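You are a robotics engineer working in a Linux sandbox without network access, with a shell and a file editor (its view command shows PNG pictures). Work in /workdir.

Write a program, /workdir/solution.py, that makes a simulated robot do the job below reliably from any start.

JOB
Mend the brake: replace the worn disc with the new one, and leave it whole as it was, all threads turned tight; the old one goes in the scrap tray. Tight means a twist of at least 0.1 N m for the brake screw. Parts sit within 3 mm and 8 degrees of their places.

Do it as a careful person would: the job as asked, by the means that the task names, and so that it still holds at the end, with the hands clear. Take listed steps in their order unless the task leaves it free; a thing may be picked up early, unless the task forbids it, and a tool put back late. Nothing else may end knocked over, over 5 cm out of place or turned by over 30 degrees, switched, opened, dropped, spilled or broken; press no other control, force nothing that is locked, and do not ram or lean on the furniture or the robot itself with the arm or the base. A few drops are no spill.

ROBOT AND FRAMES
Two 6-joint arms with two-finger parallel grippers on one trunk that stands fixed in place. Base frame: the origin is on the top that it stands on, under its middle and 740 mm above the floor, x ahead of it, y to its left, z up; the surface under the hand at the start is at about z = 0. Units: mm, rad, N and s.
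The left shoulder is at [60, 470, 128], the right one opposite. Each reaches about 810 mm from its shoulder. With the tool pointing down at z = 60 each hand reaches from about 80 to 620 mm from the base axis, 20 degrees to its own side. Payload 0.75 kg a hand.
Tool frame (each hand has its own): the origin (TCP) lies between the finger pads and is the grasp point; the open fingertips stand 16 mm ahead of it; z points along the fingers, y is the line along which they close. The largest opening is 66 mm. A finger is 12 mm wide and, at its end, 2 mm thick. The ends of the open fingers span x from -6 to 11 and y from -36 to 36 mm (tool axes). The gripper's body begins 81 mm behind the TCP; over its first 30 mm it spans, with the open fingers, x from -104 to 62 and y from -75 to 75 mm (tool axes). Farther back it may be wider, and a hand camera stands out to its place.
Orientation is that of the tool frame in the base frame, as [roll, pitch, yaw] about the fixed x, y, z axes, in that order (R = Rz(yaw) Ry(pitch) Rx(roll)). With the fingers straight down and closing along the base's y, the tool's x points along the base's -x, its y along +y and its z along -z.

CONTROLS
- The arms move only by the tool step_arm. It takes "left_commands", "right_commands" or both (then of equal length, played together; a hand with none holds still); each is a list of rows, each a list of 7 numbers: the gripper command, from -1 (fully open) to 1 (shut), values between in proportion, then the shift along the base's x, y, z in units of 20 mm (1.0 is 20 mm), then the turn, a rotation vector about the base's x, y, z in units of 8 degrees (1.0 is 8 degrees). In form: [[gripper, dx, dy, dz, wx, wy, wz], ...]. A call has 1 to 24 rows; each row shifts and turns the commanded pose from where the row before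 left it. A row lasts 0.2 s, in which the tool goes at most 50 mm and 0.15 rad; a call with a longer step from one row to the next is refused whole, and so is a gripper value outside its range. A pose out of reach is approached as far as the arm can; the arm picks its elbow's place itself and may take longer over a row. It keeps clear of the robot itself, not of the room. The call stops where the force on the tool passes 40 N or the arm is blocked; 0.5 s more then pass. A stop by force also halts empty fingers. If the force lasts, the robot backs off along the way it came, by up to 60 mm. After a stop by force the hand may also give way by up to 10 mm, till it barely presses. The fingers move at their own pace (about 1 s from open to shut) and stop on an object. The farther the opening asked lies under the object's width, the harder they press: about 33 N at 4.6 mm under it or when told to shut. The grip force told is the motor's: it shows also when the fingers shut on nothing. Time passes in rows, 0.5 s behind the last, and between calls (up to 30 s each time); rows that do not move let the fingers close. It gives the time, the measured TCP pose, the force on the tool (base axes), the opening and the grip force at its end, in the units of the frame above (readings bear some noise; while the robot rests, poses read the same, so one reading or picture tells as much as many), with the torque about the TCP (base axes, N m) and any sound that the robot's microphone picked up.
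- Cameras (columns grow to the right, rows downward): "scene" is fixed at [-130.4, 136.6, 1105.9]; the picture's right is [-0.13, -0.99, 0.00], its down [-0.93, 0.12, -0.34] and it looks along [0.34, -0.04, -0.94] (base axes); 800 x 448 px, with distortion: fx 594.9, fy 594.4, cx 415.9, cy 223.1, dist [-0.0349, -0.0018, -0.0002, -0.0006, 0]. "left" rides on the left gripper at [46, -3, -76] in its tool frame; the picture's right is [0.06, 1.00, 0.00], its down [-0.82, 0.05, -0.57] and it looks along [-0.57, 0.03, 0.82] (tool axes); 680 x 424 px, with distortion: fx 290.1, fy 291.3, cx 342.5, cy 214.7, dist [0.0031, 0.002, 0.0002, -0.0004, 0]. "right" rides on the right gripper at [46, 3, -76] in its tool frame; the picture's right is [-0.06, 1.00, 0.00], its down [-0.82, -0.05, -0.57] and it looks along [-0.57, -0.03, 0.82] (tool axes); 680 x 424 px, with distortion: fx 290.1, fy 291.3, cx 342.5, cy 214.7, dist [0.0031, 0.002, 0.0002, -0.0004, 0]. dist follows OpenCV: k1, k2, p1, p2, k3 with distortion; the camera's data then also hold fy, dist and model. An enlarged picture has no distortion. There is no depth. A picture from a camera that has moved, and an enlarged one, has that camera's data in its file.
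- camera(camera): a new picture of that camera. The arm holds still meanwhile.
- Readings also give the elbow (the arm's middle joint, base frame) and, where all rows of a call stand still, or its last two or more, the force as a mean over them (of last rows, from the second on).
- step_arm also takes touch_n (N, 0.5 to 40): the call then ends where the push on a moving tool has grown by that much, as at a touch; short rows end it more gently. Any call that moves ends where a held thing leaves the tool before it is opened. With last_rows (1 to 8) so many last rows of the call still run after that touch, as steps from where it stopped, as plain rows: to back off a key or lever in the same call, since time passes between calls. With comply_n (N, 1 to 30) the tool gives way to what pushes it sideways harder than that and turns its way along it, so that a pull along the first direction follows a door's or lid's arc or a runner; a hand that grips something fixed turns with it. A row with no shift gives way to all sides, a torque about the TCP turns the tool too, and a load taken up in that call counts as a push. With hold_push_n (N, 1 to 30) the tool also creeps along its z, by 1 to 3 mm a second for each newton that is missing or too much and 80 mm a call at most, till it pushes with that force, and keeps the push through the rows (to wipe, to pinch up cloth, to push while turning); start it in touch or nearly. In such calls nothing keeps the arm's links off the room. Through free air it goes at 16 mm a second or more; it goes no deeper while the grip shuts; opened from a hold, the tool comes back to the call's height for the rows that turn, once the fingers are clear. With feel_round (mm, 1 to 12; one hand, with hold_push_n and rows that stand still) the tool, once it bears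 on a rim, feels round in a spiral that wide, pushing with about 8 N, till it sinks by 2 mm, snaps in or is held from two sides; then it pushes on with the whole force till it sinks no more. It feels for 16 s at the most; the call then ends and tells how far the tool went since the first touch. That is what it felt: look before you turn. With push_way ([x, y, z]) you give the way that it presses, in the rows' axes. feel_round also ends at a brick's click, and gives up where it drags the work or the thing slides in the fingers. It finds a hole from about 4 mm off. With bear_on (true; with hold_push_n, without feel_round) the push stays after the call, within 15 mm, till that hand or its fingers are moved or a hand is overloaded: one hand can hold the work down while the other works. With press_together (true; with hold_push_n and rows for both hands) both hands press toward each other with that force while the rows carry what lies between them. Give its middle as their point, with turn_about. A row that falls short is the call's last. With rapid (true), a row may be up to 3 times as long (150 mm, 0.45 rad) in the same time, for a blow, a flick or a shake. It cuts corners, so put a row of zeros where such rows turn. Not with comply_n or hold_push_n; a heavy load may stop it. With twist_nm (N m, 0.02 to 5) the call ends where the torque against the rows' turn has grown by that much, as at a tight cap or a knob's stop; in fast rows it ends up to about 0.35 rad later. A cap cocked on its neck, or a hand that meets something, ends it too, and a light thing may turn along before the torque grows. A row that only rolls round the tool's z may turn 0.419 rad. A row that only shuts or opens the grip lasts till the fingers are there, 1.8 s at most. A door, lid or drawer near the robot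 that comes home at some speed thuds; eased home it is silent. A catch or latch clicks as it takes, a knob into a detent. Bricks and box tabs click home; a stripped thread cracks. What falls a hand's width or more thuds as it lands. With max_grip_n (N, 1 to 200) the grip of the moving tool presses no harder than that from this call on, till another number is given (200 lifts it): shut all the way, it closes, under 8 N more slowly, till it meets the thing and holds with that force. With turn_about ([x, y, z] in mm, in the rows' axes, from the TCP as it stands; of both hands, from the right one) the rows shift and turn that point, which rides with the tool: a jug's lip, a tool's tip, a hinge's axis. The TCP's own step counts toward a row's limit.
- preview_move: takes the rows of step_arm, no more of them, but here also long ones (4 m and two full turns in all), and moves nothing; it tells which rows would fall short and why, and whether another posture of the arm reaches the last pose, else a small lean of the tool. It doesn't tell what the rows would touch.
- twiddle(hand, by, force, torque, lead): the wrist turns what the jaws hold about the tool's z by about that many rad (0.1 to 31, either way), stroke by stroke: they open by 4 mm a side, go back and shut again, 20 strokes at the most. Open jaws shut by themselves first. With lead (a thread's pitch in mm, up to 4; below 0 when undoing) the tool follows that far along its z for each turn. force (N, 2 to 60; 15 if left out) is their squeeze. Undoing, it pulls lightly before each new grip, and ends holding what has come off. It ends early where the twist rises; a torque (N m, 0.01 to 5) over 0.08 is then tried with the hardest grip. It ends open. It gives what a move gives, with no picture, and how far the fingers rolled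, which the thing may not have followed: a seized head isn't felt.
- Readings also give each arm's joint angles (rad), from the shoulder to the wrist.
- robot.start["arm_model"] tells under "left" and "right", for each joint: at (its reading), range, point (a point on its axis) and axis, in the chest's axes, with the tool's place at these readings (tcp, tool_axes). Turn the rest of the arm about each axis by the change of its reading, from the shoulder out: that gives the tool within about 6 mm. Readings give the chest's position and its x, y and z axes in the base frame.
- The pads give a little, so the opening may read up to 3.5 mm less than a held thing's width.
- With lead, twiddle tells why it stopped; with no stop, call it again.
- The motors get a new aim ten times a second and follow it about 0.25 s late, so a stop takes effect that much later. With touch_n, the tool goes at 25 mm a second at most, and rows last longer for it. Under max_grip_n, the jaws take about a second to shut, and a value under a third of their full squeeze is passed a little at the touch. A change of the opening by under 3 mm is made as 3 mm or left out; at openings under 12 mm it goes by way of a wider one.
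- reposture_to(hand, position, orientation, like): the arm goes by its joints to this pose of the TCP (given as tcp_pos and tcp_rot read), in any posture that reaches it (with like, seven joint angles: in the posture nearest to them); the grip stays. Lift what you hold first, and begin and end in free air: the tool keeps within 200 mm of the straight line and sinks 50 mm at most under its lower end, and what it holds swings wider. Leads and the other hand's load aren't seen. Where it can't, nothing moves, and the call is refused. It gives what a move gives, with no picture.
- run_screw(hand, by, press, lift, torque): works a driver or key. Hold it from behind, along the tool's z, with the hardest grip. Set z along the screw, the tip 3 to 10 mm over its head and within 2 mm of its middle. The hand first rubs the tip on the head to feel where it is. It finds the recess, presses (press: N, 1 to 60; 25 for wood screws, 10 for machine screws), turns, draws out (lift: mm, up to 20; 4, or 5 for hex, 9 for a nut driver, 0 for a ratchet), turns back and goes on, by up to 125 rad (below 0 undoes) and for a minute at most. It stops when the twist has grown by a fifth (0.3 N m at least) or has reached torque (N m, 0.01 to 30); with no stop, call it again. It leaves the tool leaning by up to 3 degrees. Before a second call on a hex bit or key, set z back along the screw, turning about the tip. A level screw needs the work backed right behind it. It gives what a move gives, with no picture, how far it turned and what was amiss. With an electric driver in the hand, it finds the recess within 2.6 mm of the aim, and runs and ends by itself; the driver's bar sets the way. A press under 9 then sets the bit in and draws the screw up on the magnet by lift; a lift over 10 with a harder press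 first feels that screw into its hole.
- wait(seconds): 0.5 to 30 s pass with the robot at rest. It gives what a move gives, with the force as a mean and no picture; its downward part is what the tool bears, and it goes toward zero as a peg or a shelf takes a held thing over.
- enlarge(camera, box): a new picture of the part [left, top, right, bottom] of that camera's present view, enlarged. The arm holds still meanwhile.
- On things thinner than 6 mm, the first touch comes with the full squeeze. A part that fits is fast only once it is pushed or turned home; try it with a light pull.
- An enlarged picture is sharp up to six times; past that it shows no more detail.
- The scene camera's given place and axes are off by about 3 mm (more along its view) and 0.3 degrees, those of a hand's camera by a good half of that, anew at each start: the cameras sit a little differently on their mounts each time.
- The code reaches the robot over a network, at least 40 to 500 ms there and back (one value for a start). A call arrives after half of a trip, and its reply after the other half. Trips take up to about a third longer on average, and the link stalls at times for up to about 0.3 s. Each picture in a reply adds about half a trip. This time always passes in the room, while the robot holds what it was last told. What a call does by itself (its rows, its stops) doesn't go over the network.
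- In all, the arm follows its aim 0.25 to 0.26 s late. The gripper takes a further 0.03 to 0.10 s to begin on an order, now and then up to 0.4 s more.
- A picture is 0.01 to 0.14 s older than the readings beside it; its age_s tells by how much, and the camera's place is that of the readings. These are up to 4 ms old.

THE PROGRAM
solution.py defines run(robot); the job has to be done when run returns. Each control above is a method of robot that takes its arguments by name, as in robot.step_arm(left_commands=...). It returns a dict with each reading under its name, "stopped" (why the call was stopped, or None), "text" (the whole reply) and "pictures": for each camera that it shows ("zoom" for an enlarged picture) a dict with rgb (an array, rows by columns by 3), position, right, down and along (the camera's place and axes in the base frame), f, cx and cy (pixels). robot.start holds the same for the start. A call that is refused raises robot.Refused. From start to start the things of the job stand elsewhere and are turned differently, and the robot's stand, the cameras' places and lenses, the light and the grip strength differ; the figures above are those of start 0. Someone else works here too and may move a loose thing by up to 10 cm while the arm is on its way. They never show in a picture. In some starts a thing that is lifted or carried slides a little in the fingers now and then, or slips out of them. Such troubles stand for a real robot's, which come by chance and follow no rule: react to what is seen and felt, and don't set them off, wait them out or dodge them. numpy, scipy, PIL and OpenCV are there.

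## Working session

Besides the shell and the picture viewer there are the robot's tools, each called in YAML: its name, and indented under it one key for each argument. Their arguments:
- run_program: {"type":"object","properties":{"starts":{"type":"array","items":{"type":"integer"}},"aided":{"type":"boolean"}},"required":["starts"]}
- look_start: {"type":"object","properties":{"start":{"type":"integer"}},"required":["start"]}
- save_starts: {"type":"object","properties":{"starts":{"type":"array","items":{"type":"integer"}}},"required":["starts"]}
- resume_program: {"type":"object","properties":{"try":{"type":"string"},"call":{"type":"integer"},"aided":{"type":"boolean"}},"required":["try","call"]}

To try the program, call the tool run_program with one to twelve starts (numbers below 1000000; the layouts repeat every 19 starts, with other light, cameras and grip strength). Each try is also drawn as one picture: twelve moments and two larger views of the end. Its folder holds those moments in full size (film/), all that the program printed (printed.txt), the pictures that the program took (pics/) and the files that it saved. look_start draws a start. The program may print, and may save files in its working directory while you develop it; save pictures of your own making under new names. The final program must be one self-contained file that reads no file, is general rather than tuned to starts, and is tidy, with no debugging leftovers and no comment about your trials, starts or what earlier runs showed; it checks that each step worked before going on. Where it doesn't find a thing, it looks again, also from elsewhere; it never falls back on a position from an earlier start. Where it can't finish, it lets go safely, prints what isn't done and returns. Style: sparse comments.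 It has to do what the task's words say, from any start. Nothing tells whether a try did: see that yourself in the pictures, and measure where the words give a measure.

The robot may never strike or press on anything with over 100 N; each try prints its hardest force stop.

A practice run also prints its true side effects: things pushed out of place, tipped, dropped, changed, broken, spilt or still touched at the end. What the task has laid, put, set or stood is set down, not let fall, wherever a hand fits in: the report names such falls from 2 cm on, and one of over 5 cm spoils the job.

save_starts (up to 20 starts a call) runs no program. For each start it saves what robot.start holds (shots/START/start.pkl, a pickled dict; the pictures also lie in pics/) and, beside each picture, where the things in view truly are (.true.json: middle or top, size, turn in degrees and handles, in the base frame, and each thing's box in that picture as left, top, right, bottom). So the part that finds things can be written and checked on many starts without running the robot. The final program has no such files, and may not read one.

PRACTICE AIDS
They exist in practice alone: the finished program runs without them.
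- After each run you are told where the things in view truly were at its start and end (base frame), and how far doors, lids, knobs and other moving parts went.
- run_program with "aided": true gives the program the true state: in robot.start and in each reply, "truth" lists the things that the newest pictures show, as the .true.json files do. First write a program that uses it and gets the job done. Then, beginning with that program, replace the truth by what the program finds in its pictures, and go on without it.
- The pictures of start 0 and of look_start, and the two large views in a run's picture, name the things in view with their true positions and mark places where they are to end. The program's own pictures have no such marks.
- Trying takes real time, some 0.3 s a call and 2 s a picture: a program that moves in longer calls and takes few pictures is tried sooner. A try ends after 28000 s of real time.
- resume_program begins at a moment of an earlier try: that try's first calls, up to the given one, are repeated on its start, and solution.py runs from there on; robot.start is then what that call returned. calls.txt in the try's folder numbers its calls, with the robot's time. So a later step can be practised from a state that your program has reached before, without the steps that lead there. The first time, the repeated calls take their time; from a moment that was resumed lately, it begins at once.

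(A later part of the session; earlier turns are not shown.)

```bash
cd /workdir; wc -l dev/v_core.py dev/arm.py dev/models.py dev/bench.py dev/screws.py dev/parts.py dev/job.py; cat mk.sh; cat lg.sh
```

```text
  416 dev/v_core.py
  370 dev/arm.py
  129 dev/models.py
  139 dev/bench.py
  355 dev/screws.py
  277 dev/parts.py
  136 dev/job.py
 1822 total
#!/bin/sh
# usage: mk.sh "prelude" files...
pre="$1"; shift
cd /workdir/dev; (cat v_core.py arm.py note.py models.py dbg.py; echo "$pre"; cat "$@") > ../solution.py; cd /tmp; python -c "import sys; sys.path.insert(0,'/workdir'); sys.dont_write_bytecode=True; import solution"
#!/bin/sh
# usage: lg.sh run_start from-pattern [lines]
awk -v p="$2" '$0~p{f=1} f' runs/$1/log.txt | grep -v "^  File\|^    [a-z~^].*(\|^ *~*^^\|Traceback\|run_path" | cut -c1-${4:-190} | head -${3:-100}
```

```bash
cd /workdir; cat dev/arm.py
```

```text
# ---------------------------------------------------------------- arms

JOINTS = [0, 1, 3, 4, 5, 6]
FRICTION_BAND = np.array([6, 13, 5, 4, 3, 6]) * 1e-3
DROOP = np.array([0, -10, -6, 0, -2, 0]) * 1e-3
STIFFNESS = np.array([80, 220, 220, 20, 40, 10]) * 1e3  # N mm per rad
SWING = (-1.11, 1.334)  # beyond this the shoulder meets the trunk
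OPEN = 66.0
TIP, PAD = 17.0, 3.4  # the middle of the pads' ends, along the tool's z and x
FINGERTIPS = np.array([0, 0, TIP])
UPPER, FORE, WRIST, KINK = 305.94, 300.0, 200.0, 0.1974  # link lengths; the upper arm's bend


class Failed(Exception):
    """A step did not work."""


class Stuck(Failed):
    """A part is still fastened."""


def hand_pose(tip, yaw):
    """The tool pointing down with its fingertips at tip and its camera toward yaw."""
    return flat(*tip, yaw) @ pose(FINGERTIPS, np.diag([1.0, -1.0, -1.0]))


def leaning(point, toward, tilt, inset):
    """A hand that leans toward an azimuth about its closing line, with the camera on the high side
    (tilt > 0) or the low one. The fingers' lowest corner is level with point, inset past it."""
    way = np.array([np.cos(toward), np.sin(toward), 0])
    R = rot(abs(tilt) * np.cross(UP, way)) @ hand_pose((0, 0, 0), toward + np.pi * (tilt >= 0))[:3, :3]
    return pose(point + inset * way - R @ (-1.8 if tilt >= 0 else 8.55, 0, TIP), R)


def tip_of(T):
    return apply(T, FINGERTIPS)


def finger_points(width, heights):
    """Points on the fingers' skin at some distances from their tips."""
    s = np.array(heights, float)[:, None]
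    u, v = np.array([[0, .25, .5, .75, 1, 1, 1, .75, .5, .25, 0, 0], [0, 0, 0, 0, 0, .5, 1, 1, 1, 1, 1, .5]])
    x = (-1.8 - 0.33 * s) * (1 - u) + (8.55 + 0.2 * s) * u
    one = np.stack([x, width / 2 + np.minimum(1.65 + 0.45 * s, 32) * v, TIP - s + 0 * u], -1).reshape(-1, 3)
    return np.vstack([one, one * (1, -1, 1)])


BODY_POINTS = np.array([(x, y, z) for x in np.linspace(-104, 62, 9) for y in np.linspace(-75, 75, 9) for z in (-81, -111)])


def finger_edges(width):
    line = np.array([[-10.4, 2.5, -9], [-1.8, 0, 16], [8.55, 0, 16], [8.55, 1.65, 16], [13.5, 12.6, -9]])
    return [Rim("finger", (line + (0, width / 2, 0)) * (1, side, 1), closed=False) for side in (1, -1)]


def finger_bulk(width):
    corners = np.array([[-1.9, -0.2, 16.2], [8.7, -0.2, 16.2], [8.7, 1.9, 16.2], [-1.9, 1.9, 16.2],
                        [-20, 3, -45], [21, 3, -45], [21, 30, -45], [-20, 30, -45]])
    root = np.array([[x, y, z] for x in (-20, 22) for y in (3, 32) for z in (-36, -52)])
    return [Solid("finger", [(c + (0, width / 2, 0)) * (1, side, 1)]) for side in (1, -1) for c in (corners, root)]


def line(start, end, pace=35.0, turn=0.13):
    shift, v = end[:3, 3] - start[:3, 3], rotvec(end[:3, :3] @ start[:3, :3].T)
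    if np.linalg.norm(shift) < 0.5 and np.linalg.norm(np.cross(v, start[:3, 2])) < 0.005:
        turn = 0.412
    n = int(max(1, np.ceil(np.linalg.norm(shift) / pace), np.ceil(np.linalg.norm(v) / turn)))
    return [pose(start[:3, 3] + shift * k / n, rot(v * k / n) @ start[:3, :3]) for k in range(1, n + 1)]


class Arm(Camera):
    """One arm. Poses given to it are true ones; offset holds what its readings miss."""

    def __init__(self, robot, side):
        super().__init__(robot, side)
        model = robot.start["arm_model"][side]
        chest = pose(robot.start["chest position"], Rotation.from_matrix(np.transpose(robot.start["chest axes"])).as_matrix())
        self.zero = np.array(model["at"])[JOINTS]
        self.limits = np.array(model["range"])[JOINTS] + (0.01, -0.01)
        self.limits[0] = SWING
        self.points = apply(chest, np.array(model["point"])[JOINTS])
        self.axes = unit(np.array(model["axis"])[JOINTS]) @ chest[:3, :3].T
        self.home = chest @ pose(model["tcp"], Rotation.from_matrix(np.transpose(model["tool_axes"])).as_matrix())
        self.spin = np.sign(self.axes[5] @ self.home[:3, 2])
        self.offset, self.trusted = np.zeros(6), False
        self.droop = DROOP
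        self.opening = OPEN
        self.focus = FINGERTIPS
        self.load, self.hold = None, None  # the thing in the hand, and its pose there
        self.take(robot.start)
        self.aim, self.astray = self.read, True  # the commanded pose, and whether it is in doubt
        self.rest = hand_pose((280, 0.96 * self.points[0, 1], 310), np.pi)
        self.calibrate()

    def forward(self, q, jacobian=False):
        T, points, axes = np.eye(4), [], []
        for p, a, R in zip(self.points, self.axes, rot(self.axes * (q - self.zero)[:, None])):
            points.append(apply(T, p))
            axes.append(T[:3, :3] @ a)
            T = T @ pose(p - R @ p, R)
        T = T @ self.home
        if jacobian:
            return T, np.vstack([np.cross(axes, T[:3, 3] - np.array(points)).T, np.transpose(axes)])
        return T

    def command(self, q):
        return self.forward(np.clip(q, *self.limits.T))

    def solve(self, T, q):
        q = np.array(q, float)
        for _ in range(40):
            now, J = self.forward(q, True)
            e = np.r_[T[:3, 3] - now[:3, 3], rotvec(T[:3, :3] @ now[:3, :3].T)]
            if np.abs(e).max() < 1e-5:
                break
            step = np.linalg.lstsq(J, e, rcond=None)[0]
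            q += step * min(1.0, 0.4 / np.abs(step).max())
        return q

    def take(self, reply):
        self.reply, s = reply, self.side
        self.read = pose(reply[s + "_tcp_pos"], Rotation.from_euler("xyz", reply[s + "_tcp_rot"]).as_matrix())
        self.q = self.solve(self.read, np.array(reply[s + "_joint angles"])[JOINTS])
        self.width = reply[s + "_grip_width"]
        self.force = np.array(reply.get(s + "_mean force", reply[s + "_ft_force"]))
        self.twist = np.array(reply[s + "_torque"]) @ self.read[:3, 2]
        self.stopped = reply["stopped"]

    @property
    def true(self):
        return self.forward(self.q + self.offset)

    @property
    def tip(self):
        return tip_of(self.true)

    @property
    def roll(self):
        return self.spin * self.q[5]

    @property
    def eye(self):
        return self.true @ self.mount

    @property
    def asked(self):
        """The joints of the commanded pose."""
        return self.solve(self.aim, self.q)

    @property
    def leverage(self):
        """How the working point and the tool's axes move with each joint."""
        T, J = self.forward(self.q + self.offset, True)
        J[:3] += np.cross(J[3:].T, T[:3, :3] @ self.focus).T
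        return J

    @property
    def bias(self):
        """How far each joint's command has to lie from where it is to stay."""
        return self.droop + (self.load.weight * self.leverage[2] / STIFFNESS if self.load else 0)

    def correct(self, T):
        self.offset, self.trusted = self.solve(T, self.q + self.offset) - self.q, True

    def joints_for(self, T):
        return self.solve(T, self.q + self.offset) - self.offset

    def reach(self, T, spare=0.0):
        """Joint readings for a pose, or None where it is too near the arm's limits."""
        x, y, h = T[:3, 3] - WRIST * T[:3, 2] - self.points[1]
        r, azimuth = np.hypot(x, y), np.arctan2(y, x)
        d, swing = np.hypot(r, h), self.axes[0, 2] * azimuth
        if not (SWING[0] + spare < swing - self.offset[0] < SWING[1] - spare and 190 < d < 592 - 300 * spare):
            return None
        upper = np.arctan2(r, h) - np.arccos((UPPER ** 2 + d * d - FORE ** 2) / (2 * UPPER * d))
        fore = np.arctan2(r, h) + np.arccos((FORE ** 2 + d * d - UPPER ** 2) / (2 * FORE * d))
        R = rot((0, -fore, 0)) @ rot((0, 0, -azimuth)) @ T[:3, :3]
        q = np.array([swing, upper - KINK, fore - upper + KINK, self.spin * np.arctan2(R[1, 2], R[0, 2]),
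                      np.arccos(np.clip(R[2, 2], -1, 1)), self.spin * np.arctan2(R[2, 1], -R[2, 0])]) - self.offset
        q[5] = wrap(q[5])
        free = np.all((np.abs(q - self.limits.mean(1)) < np.ptp(self.limits, axis=1) / 2 - 0.07 - spare)[1:])
        return q if free and q[4] > 0.27 + spare else None

    def first(self, poses, spare=0.0):
        """The first of some poses that is within reach, else the last."""
        return next((T for T in poses if self.reach(T, spare) is not None), poses[-1])

    def stance(self, point, focus, roll=0.0, spare=0.01):
        """The most upright pose within reach that brings a point of the tool to a place."""
        def joints(R, focus):
            T = pose(point - R @ focus, R)
            q = self.reach(T, spare)
            return self.reach(rolled(T, 1), spare) if q is None else q

        for tilt in np.radians(np.arange(0, 40, 0.5)):
            for toward in np.radians(np.arange(0, 360, 10)):
                q = joints(leaning(np.zeros(3), toward, tilt, 0)[:3, :3], focus * UP)
                if q is not None:
                    R = self.forward(np.r_[q[:5], roll * self.spin] + self.offset)[:3, :3]
                    if joints(R, focus) is not None:
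                        return pose(point - R @ focus, R)
        raise Failed("a place is out of reach")

    def play(self, aims, **options):
        """Go through commanded poses, in as many rows as they need. False if that was cut short."""
        aims = [P for start, end in zip([self.aim] + aims, aims) for P in line(start, end, 48, 0.145)]
        for first in range(0, len(aims), 24):
            rows, last = [], self.aim
            for aim in aims[first:first + 24]:
                turn = np.degrees(rotvec(aim[:3, :3] @ last[:3, :3].T)) / 8
                row = [1 - 2 * self.opening / OPEN, *(aim[:3, 3] - last[:3, 3]) / 20, *turn]
                rows.append([round(float(x), 6) for x in row])
                last = aim
            self.take(self.robot.step_arm(**{self.side + "_commands": rows}, **options))
            self.aim, self.astray = (self.read, True) if self.stopped else (last, self.astray)
            note(self)  # DEV
            if self.load and (self.width < self.load.narrowest or "left the tool" in (self.stopped or "")):
                lost, self.load = self.load, None
                lost.T = self.true @ self.hold
                raise Failed(f"the {lost.name} slipped out of the hand")
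            if self.stopped and not options:
                raise Failed(self.stopped)
            if self.stopped:
                return False
            if "out of reach" in self.reply["text"]:
                self.reposture(self.q + self.bias)
                return False
        return True

    def learn(self, change):
        self.droop = DROOP + np.clip(self.droop + change - DROOP, -0.025, 0.025)

    def move(self, T, pace=35.0):
        q = self.joints_for(T)
        lead = FRICTION_BAND * np.clip((q - self.q) / 0.01, -1, 1) * 0.8
        aims = line(self.aim, self.command(q + self.bias + lead), pace)
        before = self.q
        if self.play(aims + aims[-1:] * (len(aims) > 1)):
            self.learn(np.clip(q - self.q, -0.015, 0.015) * 0.4 * (np.abs(q - before) > 0.03))

    def follow(self, poses):
        """Go through close-set poses, leading each joint across its friction band."""
        aims, last = [self.aim], self.q + self.offset
        for T in poses:
            q = self.solve(T, last)
            lead = FRICTION_BAND * np.clip((q - last) / 0.004, -1, 1) * 0.7
            aims.append(self.command(q - self.offset + self.bias + lead))
            last = q
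        return self.play(aims[1:] + aims[-1:])

    def wind(self, roll, pace=0.41, **options):
        """Turn the wrist alone to a roll."""
        q = self.asked
        angles = np.linspace(q[5], self.spin * roll, 2 + int(abs(self.spin * roll - q[5]) / pace))
        return self.play([self.command(np.r_[q[:5], angle]) for angle in angles[1:]], **options)

    def above(self, T, by):
        """The pose from which sinking leads to T."""
        return self.forward(self.solve(T, self.q + self.offset) + by * np.eye(6)[1] / self.leverage[2, 1])

    def sink(self, by, q=None):
        """Go down (or up) by the shoulder alone; friction keeps the other joints where they are, or at q."""
        lift = np.eye(6)[1] / self.leverage[2, 1]
        start = np.where(lift, self.q, self.q if q is None else q) + self.bias - np.sign(by * lift) * FRICTION_BAND
        return self.play([self.command(start - z * lift) for z in np.r_[np.linspace(0, by, 2 + int(abs(by) / 3)), by]])

    def lower(self, T, step):
        """Sink in steps, which bound the push on whatever is met. True once the hand is down at T."""
        q, stalls = self.q, 0
        while stalls < 2 and (height := -self.miss(T)[0][2]) > 0:
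            self.sink(step, q)
            note(self, "lower", self.miss(T)[0], self.force)  # DEV
            stalls += height + self.miss(T)[0][2] < 1
        return self.miss(T)[0][2] >= 0

    def reposture(self, q):
        """Go by the joints. This also fixes the commanded pose where it is not known."""
        q = np.clip(q, *(self.limits + (0.02, -0.02)).T)
        aim = self.forward(q)
        angles = Rotation.from_matrix(aim[:3, :3]).as_euler("xyz")
        self.take(self.robot.reposture_to(hand=self.side, position=aim[:3, 3].tolist(), orientation=angles.tolist(),
                                          like=np.insert(q, 2, 0).tolist()))
        self.aim, self.astray = (self.read, True) if self.stopped else (aim, False)
        note(self)  # DEV

    def lifted(self, q, level):
        """Joint readings with the hand and its load raised above level: straight up, or else by the shoulder."""
        load = [apply(self.hold, self.load.corners)] if self.load else []
        points = np.vstack([finger_points(self.opening, [0]), BODY_POINTS, *load])
        for _ in range(2):
            T, J = self.forward(q + self.offset, True)
            short = max(0, level - apply(T, points)[:, 2].min())
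            if self.reach(raised(T, short), -0.01) is None:
                q = q + short * np.eye(6)[1] / J[2, 1]
            else:
                q = self.solve(raised(T, short), q + self.offset) - self.offset
        return q

    def travel(self, T, level=135.0, pace=35.0):
        """Go to T by the joints, keeping above level."""
        if self.reach(T, -0.03) is None:
            raise Failed("a place is out of reach")
        last = self.lifted(self.reach(T, -0.03), level)
        for _ in range(3):
            aims, first = [self.aim], self.lifted(self.q, level)
            for q in np.linspace(first, last, int(2 + np.abs(last - first)[:5].max() / 0.12 + abs(last - first)[5] / 0.5)):
                aims += line(aims[-1], self.command(self.lifted(q, level) + self.bias), pace)
            if self.play(aims[1:] + aims[-1:]) or np.linalg.norm(self.tip - tip_of(self.forward(last + self.offset))) < 25:
                if self.astray or np.abs(self.asked - self.q - self.bias).max() > 0.045:
                    self.reposture(self.q + self.bias)
                return self.move(T, pace)
        raise Failed("the arm does not get through")

    def grip(self, opening):
        self.opening = opening
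        self.play([self.aim])
        return self.width

    def limit_grip(self, force):
        self.play([self.aim] * 2, max_grip_n=force)

    def miss(self, T):
        """How far the working point (mm) and the tool's axes (degrees) are from a pose."""
        now = self.true
        return apply(T, self.focus) - apply(now, self.focus), np.degrees(rotvec(T[:3, :3] @ now[:3, :3].T))

    def settle(self, T, across=0.6, along=1.0, angle=0.8, tries=14):
        """Bring the hand to a pose in free air, leading each joint across its friction band."""
        droop = self.droop
        for n in range(tries):
            d, a = self.miss(T)
            slack = 1 + max(0, n - tries / 2) / tries * 2
            if np.hypot(*d[:2]) < across * slack and abs(d[2]) < along * slack and np.abs(a).max() < angle * slack:
                note(self, n, d, a)  # DEV
                return True
            scale = 1 / np.r_[across, across, along, np.radians([angle] * 3)]
            J, e = self.leverage * scale[:, None], np.r_[d, np.radians(a)] * scale
            best = None
            for code in range(1, 64):
                used = [j for j in range(6) if code >> j & 1]
                step = np.linalg.lstsq(J[:, used], e, rcond=None)[0]
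                cost = np.sum((J[:, used] @ step - e) ** 2) + np.sum((J[:, used] * 0.0015) ** 2)
                if best is None or cost < best[0]:
                    best = cost, used, step
            step = np.zeros(6)
            step[best[1]] = best[2]
            wanted, way = self.q + step, np.sign(step)
            push = self.command(wanted + self.bias + way * FRICTION_BAND)
            before = self.q
            if not self.play([push]) or np.linalg.norm(self.force) > 22:
                break
            short = np.clip(wanted - self.q, -0.012, 0.012)
            stuck = (way != 0) & (np.abs(self.q - before) < 0.001)
            self.learn(np.where(way != 0, 0.5 * short + stuck * way * 0.001, 0.3 * short))
        note(self, "unsettled", *self.miss(T))  # DEV
        self.droop = (droop + self.droop) / 2
        return False

    def picture(self, around=None, margin=1.15):
        view = super().picture(around, margin)
        view.blind = cv2.dilate(silhouette(view, self.true, finger_bulk(self.width)), np.ones((7, 7)))
        return view

    def calibrate(self):
        """Find where the camera really sits from the outline of the open fingers."""
        T, share, _ = fit_pose([self.lens], finger_edges(self.width), self.read, (4, 4, 4, 0.01, 0.01, 0.01),
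                               reaches=(24, 8, 2))
        self.mount = inv(T if share > 0.7 else self.read) @ self.lens.T
```

```bash
cd /workdir; cat dev/models.py dev/bench.py
```

```text
# ---------------------------------------------------------------- things

PITCH = 34.0  # from the shaft to each screw
HEAD_TOP, THREAD = 103.0, 4.0
FRAME = [slab("base", 60, 50, 0, 14, 1), slab("body", 30, 30, 14, 66, 2, 0), slab("top", 46, 31, 66, 76, 1),
         Rim("face", oblong(59, 49, 14.05)), Rim("face", oblong(45, 30, 76.05))]
PLATE = [Solid("plate", [lozenge(84), lozenge(92)])]
BORES = [Rim("bore", circle(r, 92.05, x)) for x, r in ((0, 4.8), (PITCH, 6), (-PITCH, 6))]
HOUSING = [Solid("flange", [lozenge(92), lozenge(98.5), lozenge(99, .5)]), drum("boss", 19, 99, 112, bevel=1),
           Rim("face", circle(18, 112.05)), Rim("hole", circle(5.45, 112.05)), *(drum("head", 5.3, 99, 105, x, 1, 0.0) for x in (PITCH, -PITCH))]
COVER = PLATE + HOUSING
HEAD = [drum("head", 5.3, 99, 103, bevel=1.1), Rim("top", circle(4.2, 103.05))]
STUDS = [drum("shaft", 4, 84, 104, bevel=0.8), Rim("end", circle(3.2, 104.05)),
         *(drum("post", 5.5, 76, 92, x, 0.8) for x in (PITCH, -PITCH)), *(Rim("top", circle(r, 92.05, x)) for x in (PITCH, -PITCH) for r in (3.9, 4.65))]
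HUB = [Solid("hub", [oblong(7, 7, 76), oblong(7, 7, 83.2), oblong(6.2, 6.2, 84)], 0), Rim("top", oblong(6.2, 6.2, 84.05))]
LINING = [drum("disc", 23, 76, 84), Rim("core", circle(14, 84.05))]
WHOLE = FRAME + LINING + COVER
DISC = [drum("disc", 23, -4, 4), Rim("core", circle(14, 4.05)), Rim("hole", oblong(7.4, 7.4, 4.05))]
TRAY = [Solid("tray", [rounded(65, 54.6, 7.8, z) for z in (0, 26.4)]),
        Rim("brim", rounded(65, 54.6, 7.8, 26.45)), Rim("inside", rounded(62.7, 52.3, 5.7, 26.45))]


def squarish(r, z, power=2.7):
    points = circle(1, 0, n=40)
    return points * r / (np.abs(points) ** power).sum(1, keepdims=True) ** (1 / power) + z * UP


# The driver's frame: the origin at its tip, z toward its handle, x up as it lies.
DRIVER = [Solid("shaft", [circle(r, z, n=24) for z, r in ((0, 0.7), (3, 2.5), (6, 3), (103, 3))]),
          Solid("collar", [squarish(r, z) for z, r in ((101.8, 7), (104, 10.6), (107, 12), (111, 12.1), (117, 11.1))]),
          Solid("waist", [squarish(10.9, z) for z in (112, 130)], 0),
          Solid("grip", [squarish(r, z) for z, r in ((126.1, 11.8), (136, 13.5), (146, 14.75), (156, 15), (187, 15.1),
                                                     (195, 14.6), (199, 13.3), (202, 8.2), (203.6, 4))]),
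          Rim("band", squarish(11.9, 126)), Rim("band", squarish(15.2, 186.8))]


def driver_guesses(view):
    """Poses in which the handle's blue collar, dark grip and blue end all fall on their colours."""
    blue, dark = colour_mask(view, "blue"), colour_mask(view, "dark")
    marks = [(z, blue) for z in (108, 114, 120, 191, 195, 199)] + [(z, dark & ~blue) for z in range(134, 184, 8)]
    for patch in patches(view, "blue", 30, 80, 2200):
        for at in (114, 195):
            poses = [flat(*patch[:2, 3], 24, yaw) @ pose((at, 0, 0), np.c_[UP, (0, 1, 0), (-1, 0, 0)])
                     for yaw in np.radians(np.arange(0, 360, 3))]
            uv = view.pixels(np.vstack([apply(T, [(6, 0, z) for z, _ in marks]) for T in poses]))
            hits = [mask[round(v), round(u)] if seen else 0.4
                    for (u, v), seen, (_, mask) in zip(uv, view.inside(uv), marks * len(poses))]
            score = np.reshape(hits, (len(poses), -1)).mean(1)
            best = np.argmax(sum(np.roll(score, k) for k in range(-4, 5)))
            if score[best] > 0.6:
                yield poses[best]


class Thing:
    """Something to be found and handled; T is its pose as last seen."""

    def __init__(self, name, body, pivot, heights, spread, turns, guesses, least=0.6, narrowest=0.0, weight=0.0):
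        self.name, self.body, self.pivot, self.heights, self.spread = name, body, np.array(pivot, float), heights, spread
        self.turns, self.least, self.narrowest, self.weight = turns, least, narrowest, weight
        self.guesses = guesses or self.around
        points = np.vstack([piece.points for piece in body])
        low, high = points.min(0), points.max(0)
        self.corners = np.array([np.where([k & 1, k & 2, k & 4], high, low) for k in range(8)])
        self.T, self.seated = None, False

    @property
    def middle(self):
        return apply(self.T, self.pivot)

    def off(self, T, point):
        return np.linalg.norm(apply(T, self.pivot) - point)

    def differs(self, T, by, degrees):
        return self.off(T, self.middle) > by or abs(wrap(heading(T) - heading(self.T))) > np.radians(degrees)

    def around(self, view):
        return [pose((x, y, 0)) @ self.T for x in range(-90, 91, 30) for y in range(-90, 91, 30)]

    def settled(self, T, eye):
        """T shifted along the line of sight to a height at which the thing can lie."""
        at = apply(T, self.pivot)
        return pose((at - eye) * (np.clip(at[2], *self.heights) - at[2]) / (at[2] - eye[2])) @ T

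    def fit(self, view, guesses, reach, others=(), turns=(0,), doubt=1.0, least=None):
        """The thing's pose near one of the guesses, or None where the picture doesn't bear it out."""
        T, share, count = best_fit(locate(view, self.body, [spun(guess, self.pivot, turn) for turn in np.radians(turns)],
                                          np.multiply(self.spread, doubt), others, reach, self.pivot) for guess in guesses)
        log("  fit", self.name, "%.2f %d" % (share, count), apply(T, self.pivot), apply(T, self.pivot) - apply(guesses[0], self.pivot), np.degrees(rotvec(inv(guesses[0]) @ T)))  # DEV
        return T if share > (least or self.least) and count > 20 else None


class Part(Thing):
    """A flat part, gripped across its middle. In its own frame, its underside is at foot and the fingertips go to level.
    Its last snug mm onto the motor are a close fit."""

    def __init__(self, name, body, foot, level, span, snug, weight, ways, tilts, sides, turns, guesses):
        super().__init__(name, body, (0, 0, foot + 4), (4, 15), (8, 8, 6, 6, 6, 6), turns, guesses, 0.6, span - 10, weight)
        self.foot, self.span, self.snug = foot, span, snug
        self.length, self.radius = self.corners[-1, :2]
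        self.grips = []
        for toward, awkward in ways:
            for tilt in tilts:
                H = leaning(level * UP, np.radians(toward), np.radians(tilt), 5.2 - abs(tilt) / 12)
                for side in sides:
                    axis = pose(level * UP) @ flat(0, 0, 0, np.radians(toward))
                    swung = axis @ pose(R=rot((np.radians(side), 0, 0))) @ inv(axis) @ H
                    self.grips.append((awkward + (tilt / 28) ** 2 - min(tilt, 0) / 30 + (side / 5) ** 2, raised(swung, 0.25 * abs(side))))
        self.grips.sort(key=lambda grip: grip[0])


def by_colour(kind, z, least, most, up=0.0):
    return lambda view: (raised(T, up) for T in patches(view, kind, z, least, most))


def block(T, top, a=0.0, b=0.0, r=0.0, x=0.0, y=0.0):
    """A rounded box that stands on the table, for keeping clear of things."""
    return (*apply(T, (x, y, 0))[:2], heading(T), a, b, r, top)


def gaps(points, blocks):
    """Distance of points (..., 3) from the nearest block."""
    x, y, yaw, a, b, r, top = np.array(blocks).T
    dx, dy = points[..., :1] - x, points[..., 1:2] - y
    u, v = np.abs(dx * np.cos(yaw) + dy * np.sin(yaw)) - a, np.abs(dy * np.cos(yaw) - dx * np.sin(yaw)) - b
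    side = np.hypot(np.maximum(u, 0), np.maximum(v, 0)) + np.minimum(np.maximum(u, v), 0) - r
    over = points[..., 2:] - top
    return (np.hypot(np.maximum(side, 0), np.maximum(over, 0)) + np.minimum(np.maximum(side, over), 0)).min(-1)


# ---------------------------------------------------------------- finding things

WORKSPACE = 460.0  # the things of the job lie within this distance of the trunk
LOOKOUTS = [(270, 230, 0), (270, 40, 0), (220, 330, 90), (140, 330, 150), (250, 150, -60)]  # x, outward, camera's azimuth
STEADY = (0.15, 0.15, 0.02, 0.03, 0.03, 0.08)  # what is left of the motor's spread after a short move


class Bench:
    """The arms, the cameras and what is known of the things on the table."""

    def __init__(self, robot):
        self.robot = robot
        self.arms = [Arm(robot, side) for side in ("left", "right")]
        self.scene = Camera(robot, "scene")
        self.motor = Thing("motor", WHOLE, (0, 0, 90), (90, 90), (8, 8, 8, 3, 3, 4), range(0, 180, 7), self.motor_guesses, 0.6)
        self.driver = Thing("driver", DRIVER, (0, 0, 150), (15, 25), (8, 8, 8, 4, 4, 6), (0, -3, 3, -6, 6, -10, 10),
                            driver_guesses, 0.45, 12, 1.0)
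        self.tray = Thing("tray", TRAY, (0, 0, 25), (25, 25), (8, 8, 6, 2, 2, 6), range(0, 180, 7),
                          by_colour("red", 18, 4000, 30000), 0.5)
        self.worn, self.new = (Part(name, DISC, -4, -2.5, 46, 8, 0.7, [(a, 0) for a in range(0, 360, 10)], range(-52, 37, 4), [0],
                                    range(0, 90, 10), by_colour(colour, 12, 450, 3000, 10))
                               for name, colour in (("worn disc", "dark"), ("new disc", "orange")))
        self.cover, self.housing, self.plate = (
            Part(name, body, foot, *measures, [(a + b, (a / wide) ** 2) for a in range(-wide, wide + 1, 7) for b in (0, 180)],
                 range(0, 37, 4), [0, -4, 4], range(0, 180, 7), colour and by_colour(colour, 25, 900, 7000, -foot))
            for name, body, colour, foot, *measures, wide in (("cover", COVER, "green", 84, 85.5, 50, 8, 4.5, 28),
                                                              ("housing", HOUSING, "green", 92, 102.5, 38, 5, 2.8, 42),
                                                              ("plate", PLATE + BORES, None, 84, 85.5, 50, 8, 1.7, 28)))
        self.layers = [self.cover]  # the housing goes along on the plate, unless they come apart
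        self.worn.seated = self.cover.seated = self.housing.seated = self.plate.seated = True
        self.rack = None  # where the driver belongs, while it is away
        self.refuge = None  # where the part in the hand can be set down

    def motor_guesses(self, view):
        return patches(view, "green", 103, 900, 7000) if self.housing.seated else self.motor.around(view)

    def spot(self, thing, camera, view):
        """Look closer at whatever may be the thing in a wide view."""
        last = np.array([150.0, 0, 0]) if thing.T is None else thing.middle
        taken = self.new.middle if thing is self.worn else 0
        guesses = sorted((T for T in thing.guesses(view) if thing.off(T, 0) < WORKSPACE and thing.off(T, taken) > 35),
                         key=lambda T: thing.off(T, last))
        for _ in range(6):
            if not guesses:
                break
            place = apply(guesses[0], thing.pivot)
            here = [T for T in guesses if thing.off(T, place) < 40]
            guesses = [T for T in guesses if thing.off(T, place) >= 40]
            close = camera.picture(np.vstack([apply(T, thing.corners) for T in here]), 1.3)
            T = thing.fit(close, [T for T in thing.guesses(close) if thing.off(T, place) < 40] or here, 16, turns=thing.turns)
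            if T is not None:
                if thing is not self.driver and thing.T is not None and T[:3, 0] @ thing.T[:3, 0] < 0:
                    T = rolled(T, np.pi)
                thing.T = thing.settled(T, close.T[:3, 3])
                return True
        return False

    def lookouts(self):
        yield self.scene
        for x, out, azimuth in LOOKOUTS:
            for arm in self.arms:
                side = np.sign(arm.rest[1, 3])
                T = hand_pose((x, side * out, 250), side * np.radians(azimuth))
                if not arm.load and arm.reach(T) is not None:
                    self.go(arm, T, 200)
                    yield arm

    def find(self, *things):
        """Search with the fixed camera first, then with the hands' cameras from several places."""
        for camera in self.lookouts():
            view = camera.picture()
            things = [thing for thing in things if not self.spot(thing, camera, view)]
            if not things:
                return
        raise Failed("not found: " + ", ".join(thing.name for thing in things))

    def other(self, arm):
        return self.arms[arm is self.arms[0]]

    def holder(self, thing):
        return next((arm for arm in self.arms if arm.load is thing), None)

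    def park(self, *arms):
        for arm in arms:
            if np.linalg.norm(arm.tip - tip_of(arm.rest)) > 40:
                arm.travel(arm.rest)

    def go(self, arm, T, level=135.0):
        """Travel with the other arm out of the way."""
        self.park(self.other(arm))
        arm.travel(T, level)

    def align(self, arm, view, reach, others=()):
        """Correct an arm's readings by how its camera sees the motor."""
        M = self.motor.T
        for reach, doubt, least in [(reach, 1, None), (45, 1, None)] if reach else [(0, STEADY, 0.75), (0, 0.35, None), (25, 1, None)]:
            T = self.motor.fit(view, [M], reach, others, (0, -4, 4, -8, 8) if reach else (0,), doubt, least)
            if T is not None and arm.trusted and self.motor.differs(T, 9, 4):
                self.motor.T = flat(*apply(T, self.motor.pivot)[:2], 0, heading(T))
                raise Failed("the motor has moved")
            if T is not None:
                arm.correct(M @ inv(T) @ arm.true)
                view.T = arm.eye
                return view
        raise Failed("the motor is not where it was")

    def sight(self, arm, reach, others=()):
        marks = apply(self.motor.T, np.vstack([oblong(60, 50, 14), oblong(46, 31, 100)]))
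        return self.align(arm, arm.picture(marks, 1.05 + reach / 60), reach, others)

    def overlook(self, arm, roll):
        self.go(arm, arm.stance(self.motor.middle + 22 * UP, np.array([-25, 0, 100]), np.clip(roll, -2.7, 2.7), 0.05))

    def find_motor(self):
        """Find the motor; if it stands somewhere new, let both hands see it there."""
        before = self.motor.T
        self.find(self.motor)
        if before is not None and not self.motor.differs(before, 8, 5):
            self.motor.T = before
            return False
        self.motor.T = flat(*self.motor.middle[:2], 0, heading(self.motor.T))
        for arm in self.arms:
            arm.trusted = False
            for roll in (0.0, 1.2, -1.2) * (arm.load is None):
                self.overlook(arm, roll)
                with suppress(Failed):
                    self.sight(arm, 25)
                    break
        self.park(*self.arms)
        return True

    def survey(self):
        for arm in self.arms:
            arm.reposture(arm.reach(arm.rest))
        if all(self.find_motor() for _ in range(4)):
            raise Failed("the motor keeps moving")
        self.find(self.driver, self.new, self.tray)
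```

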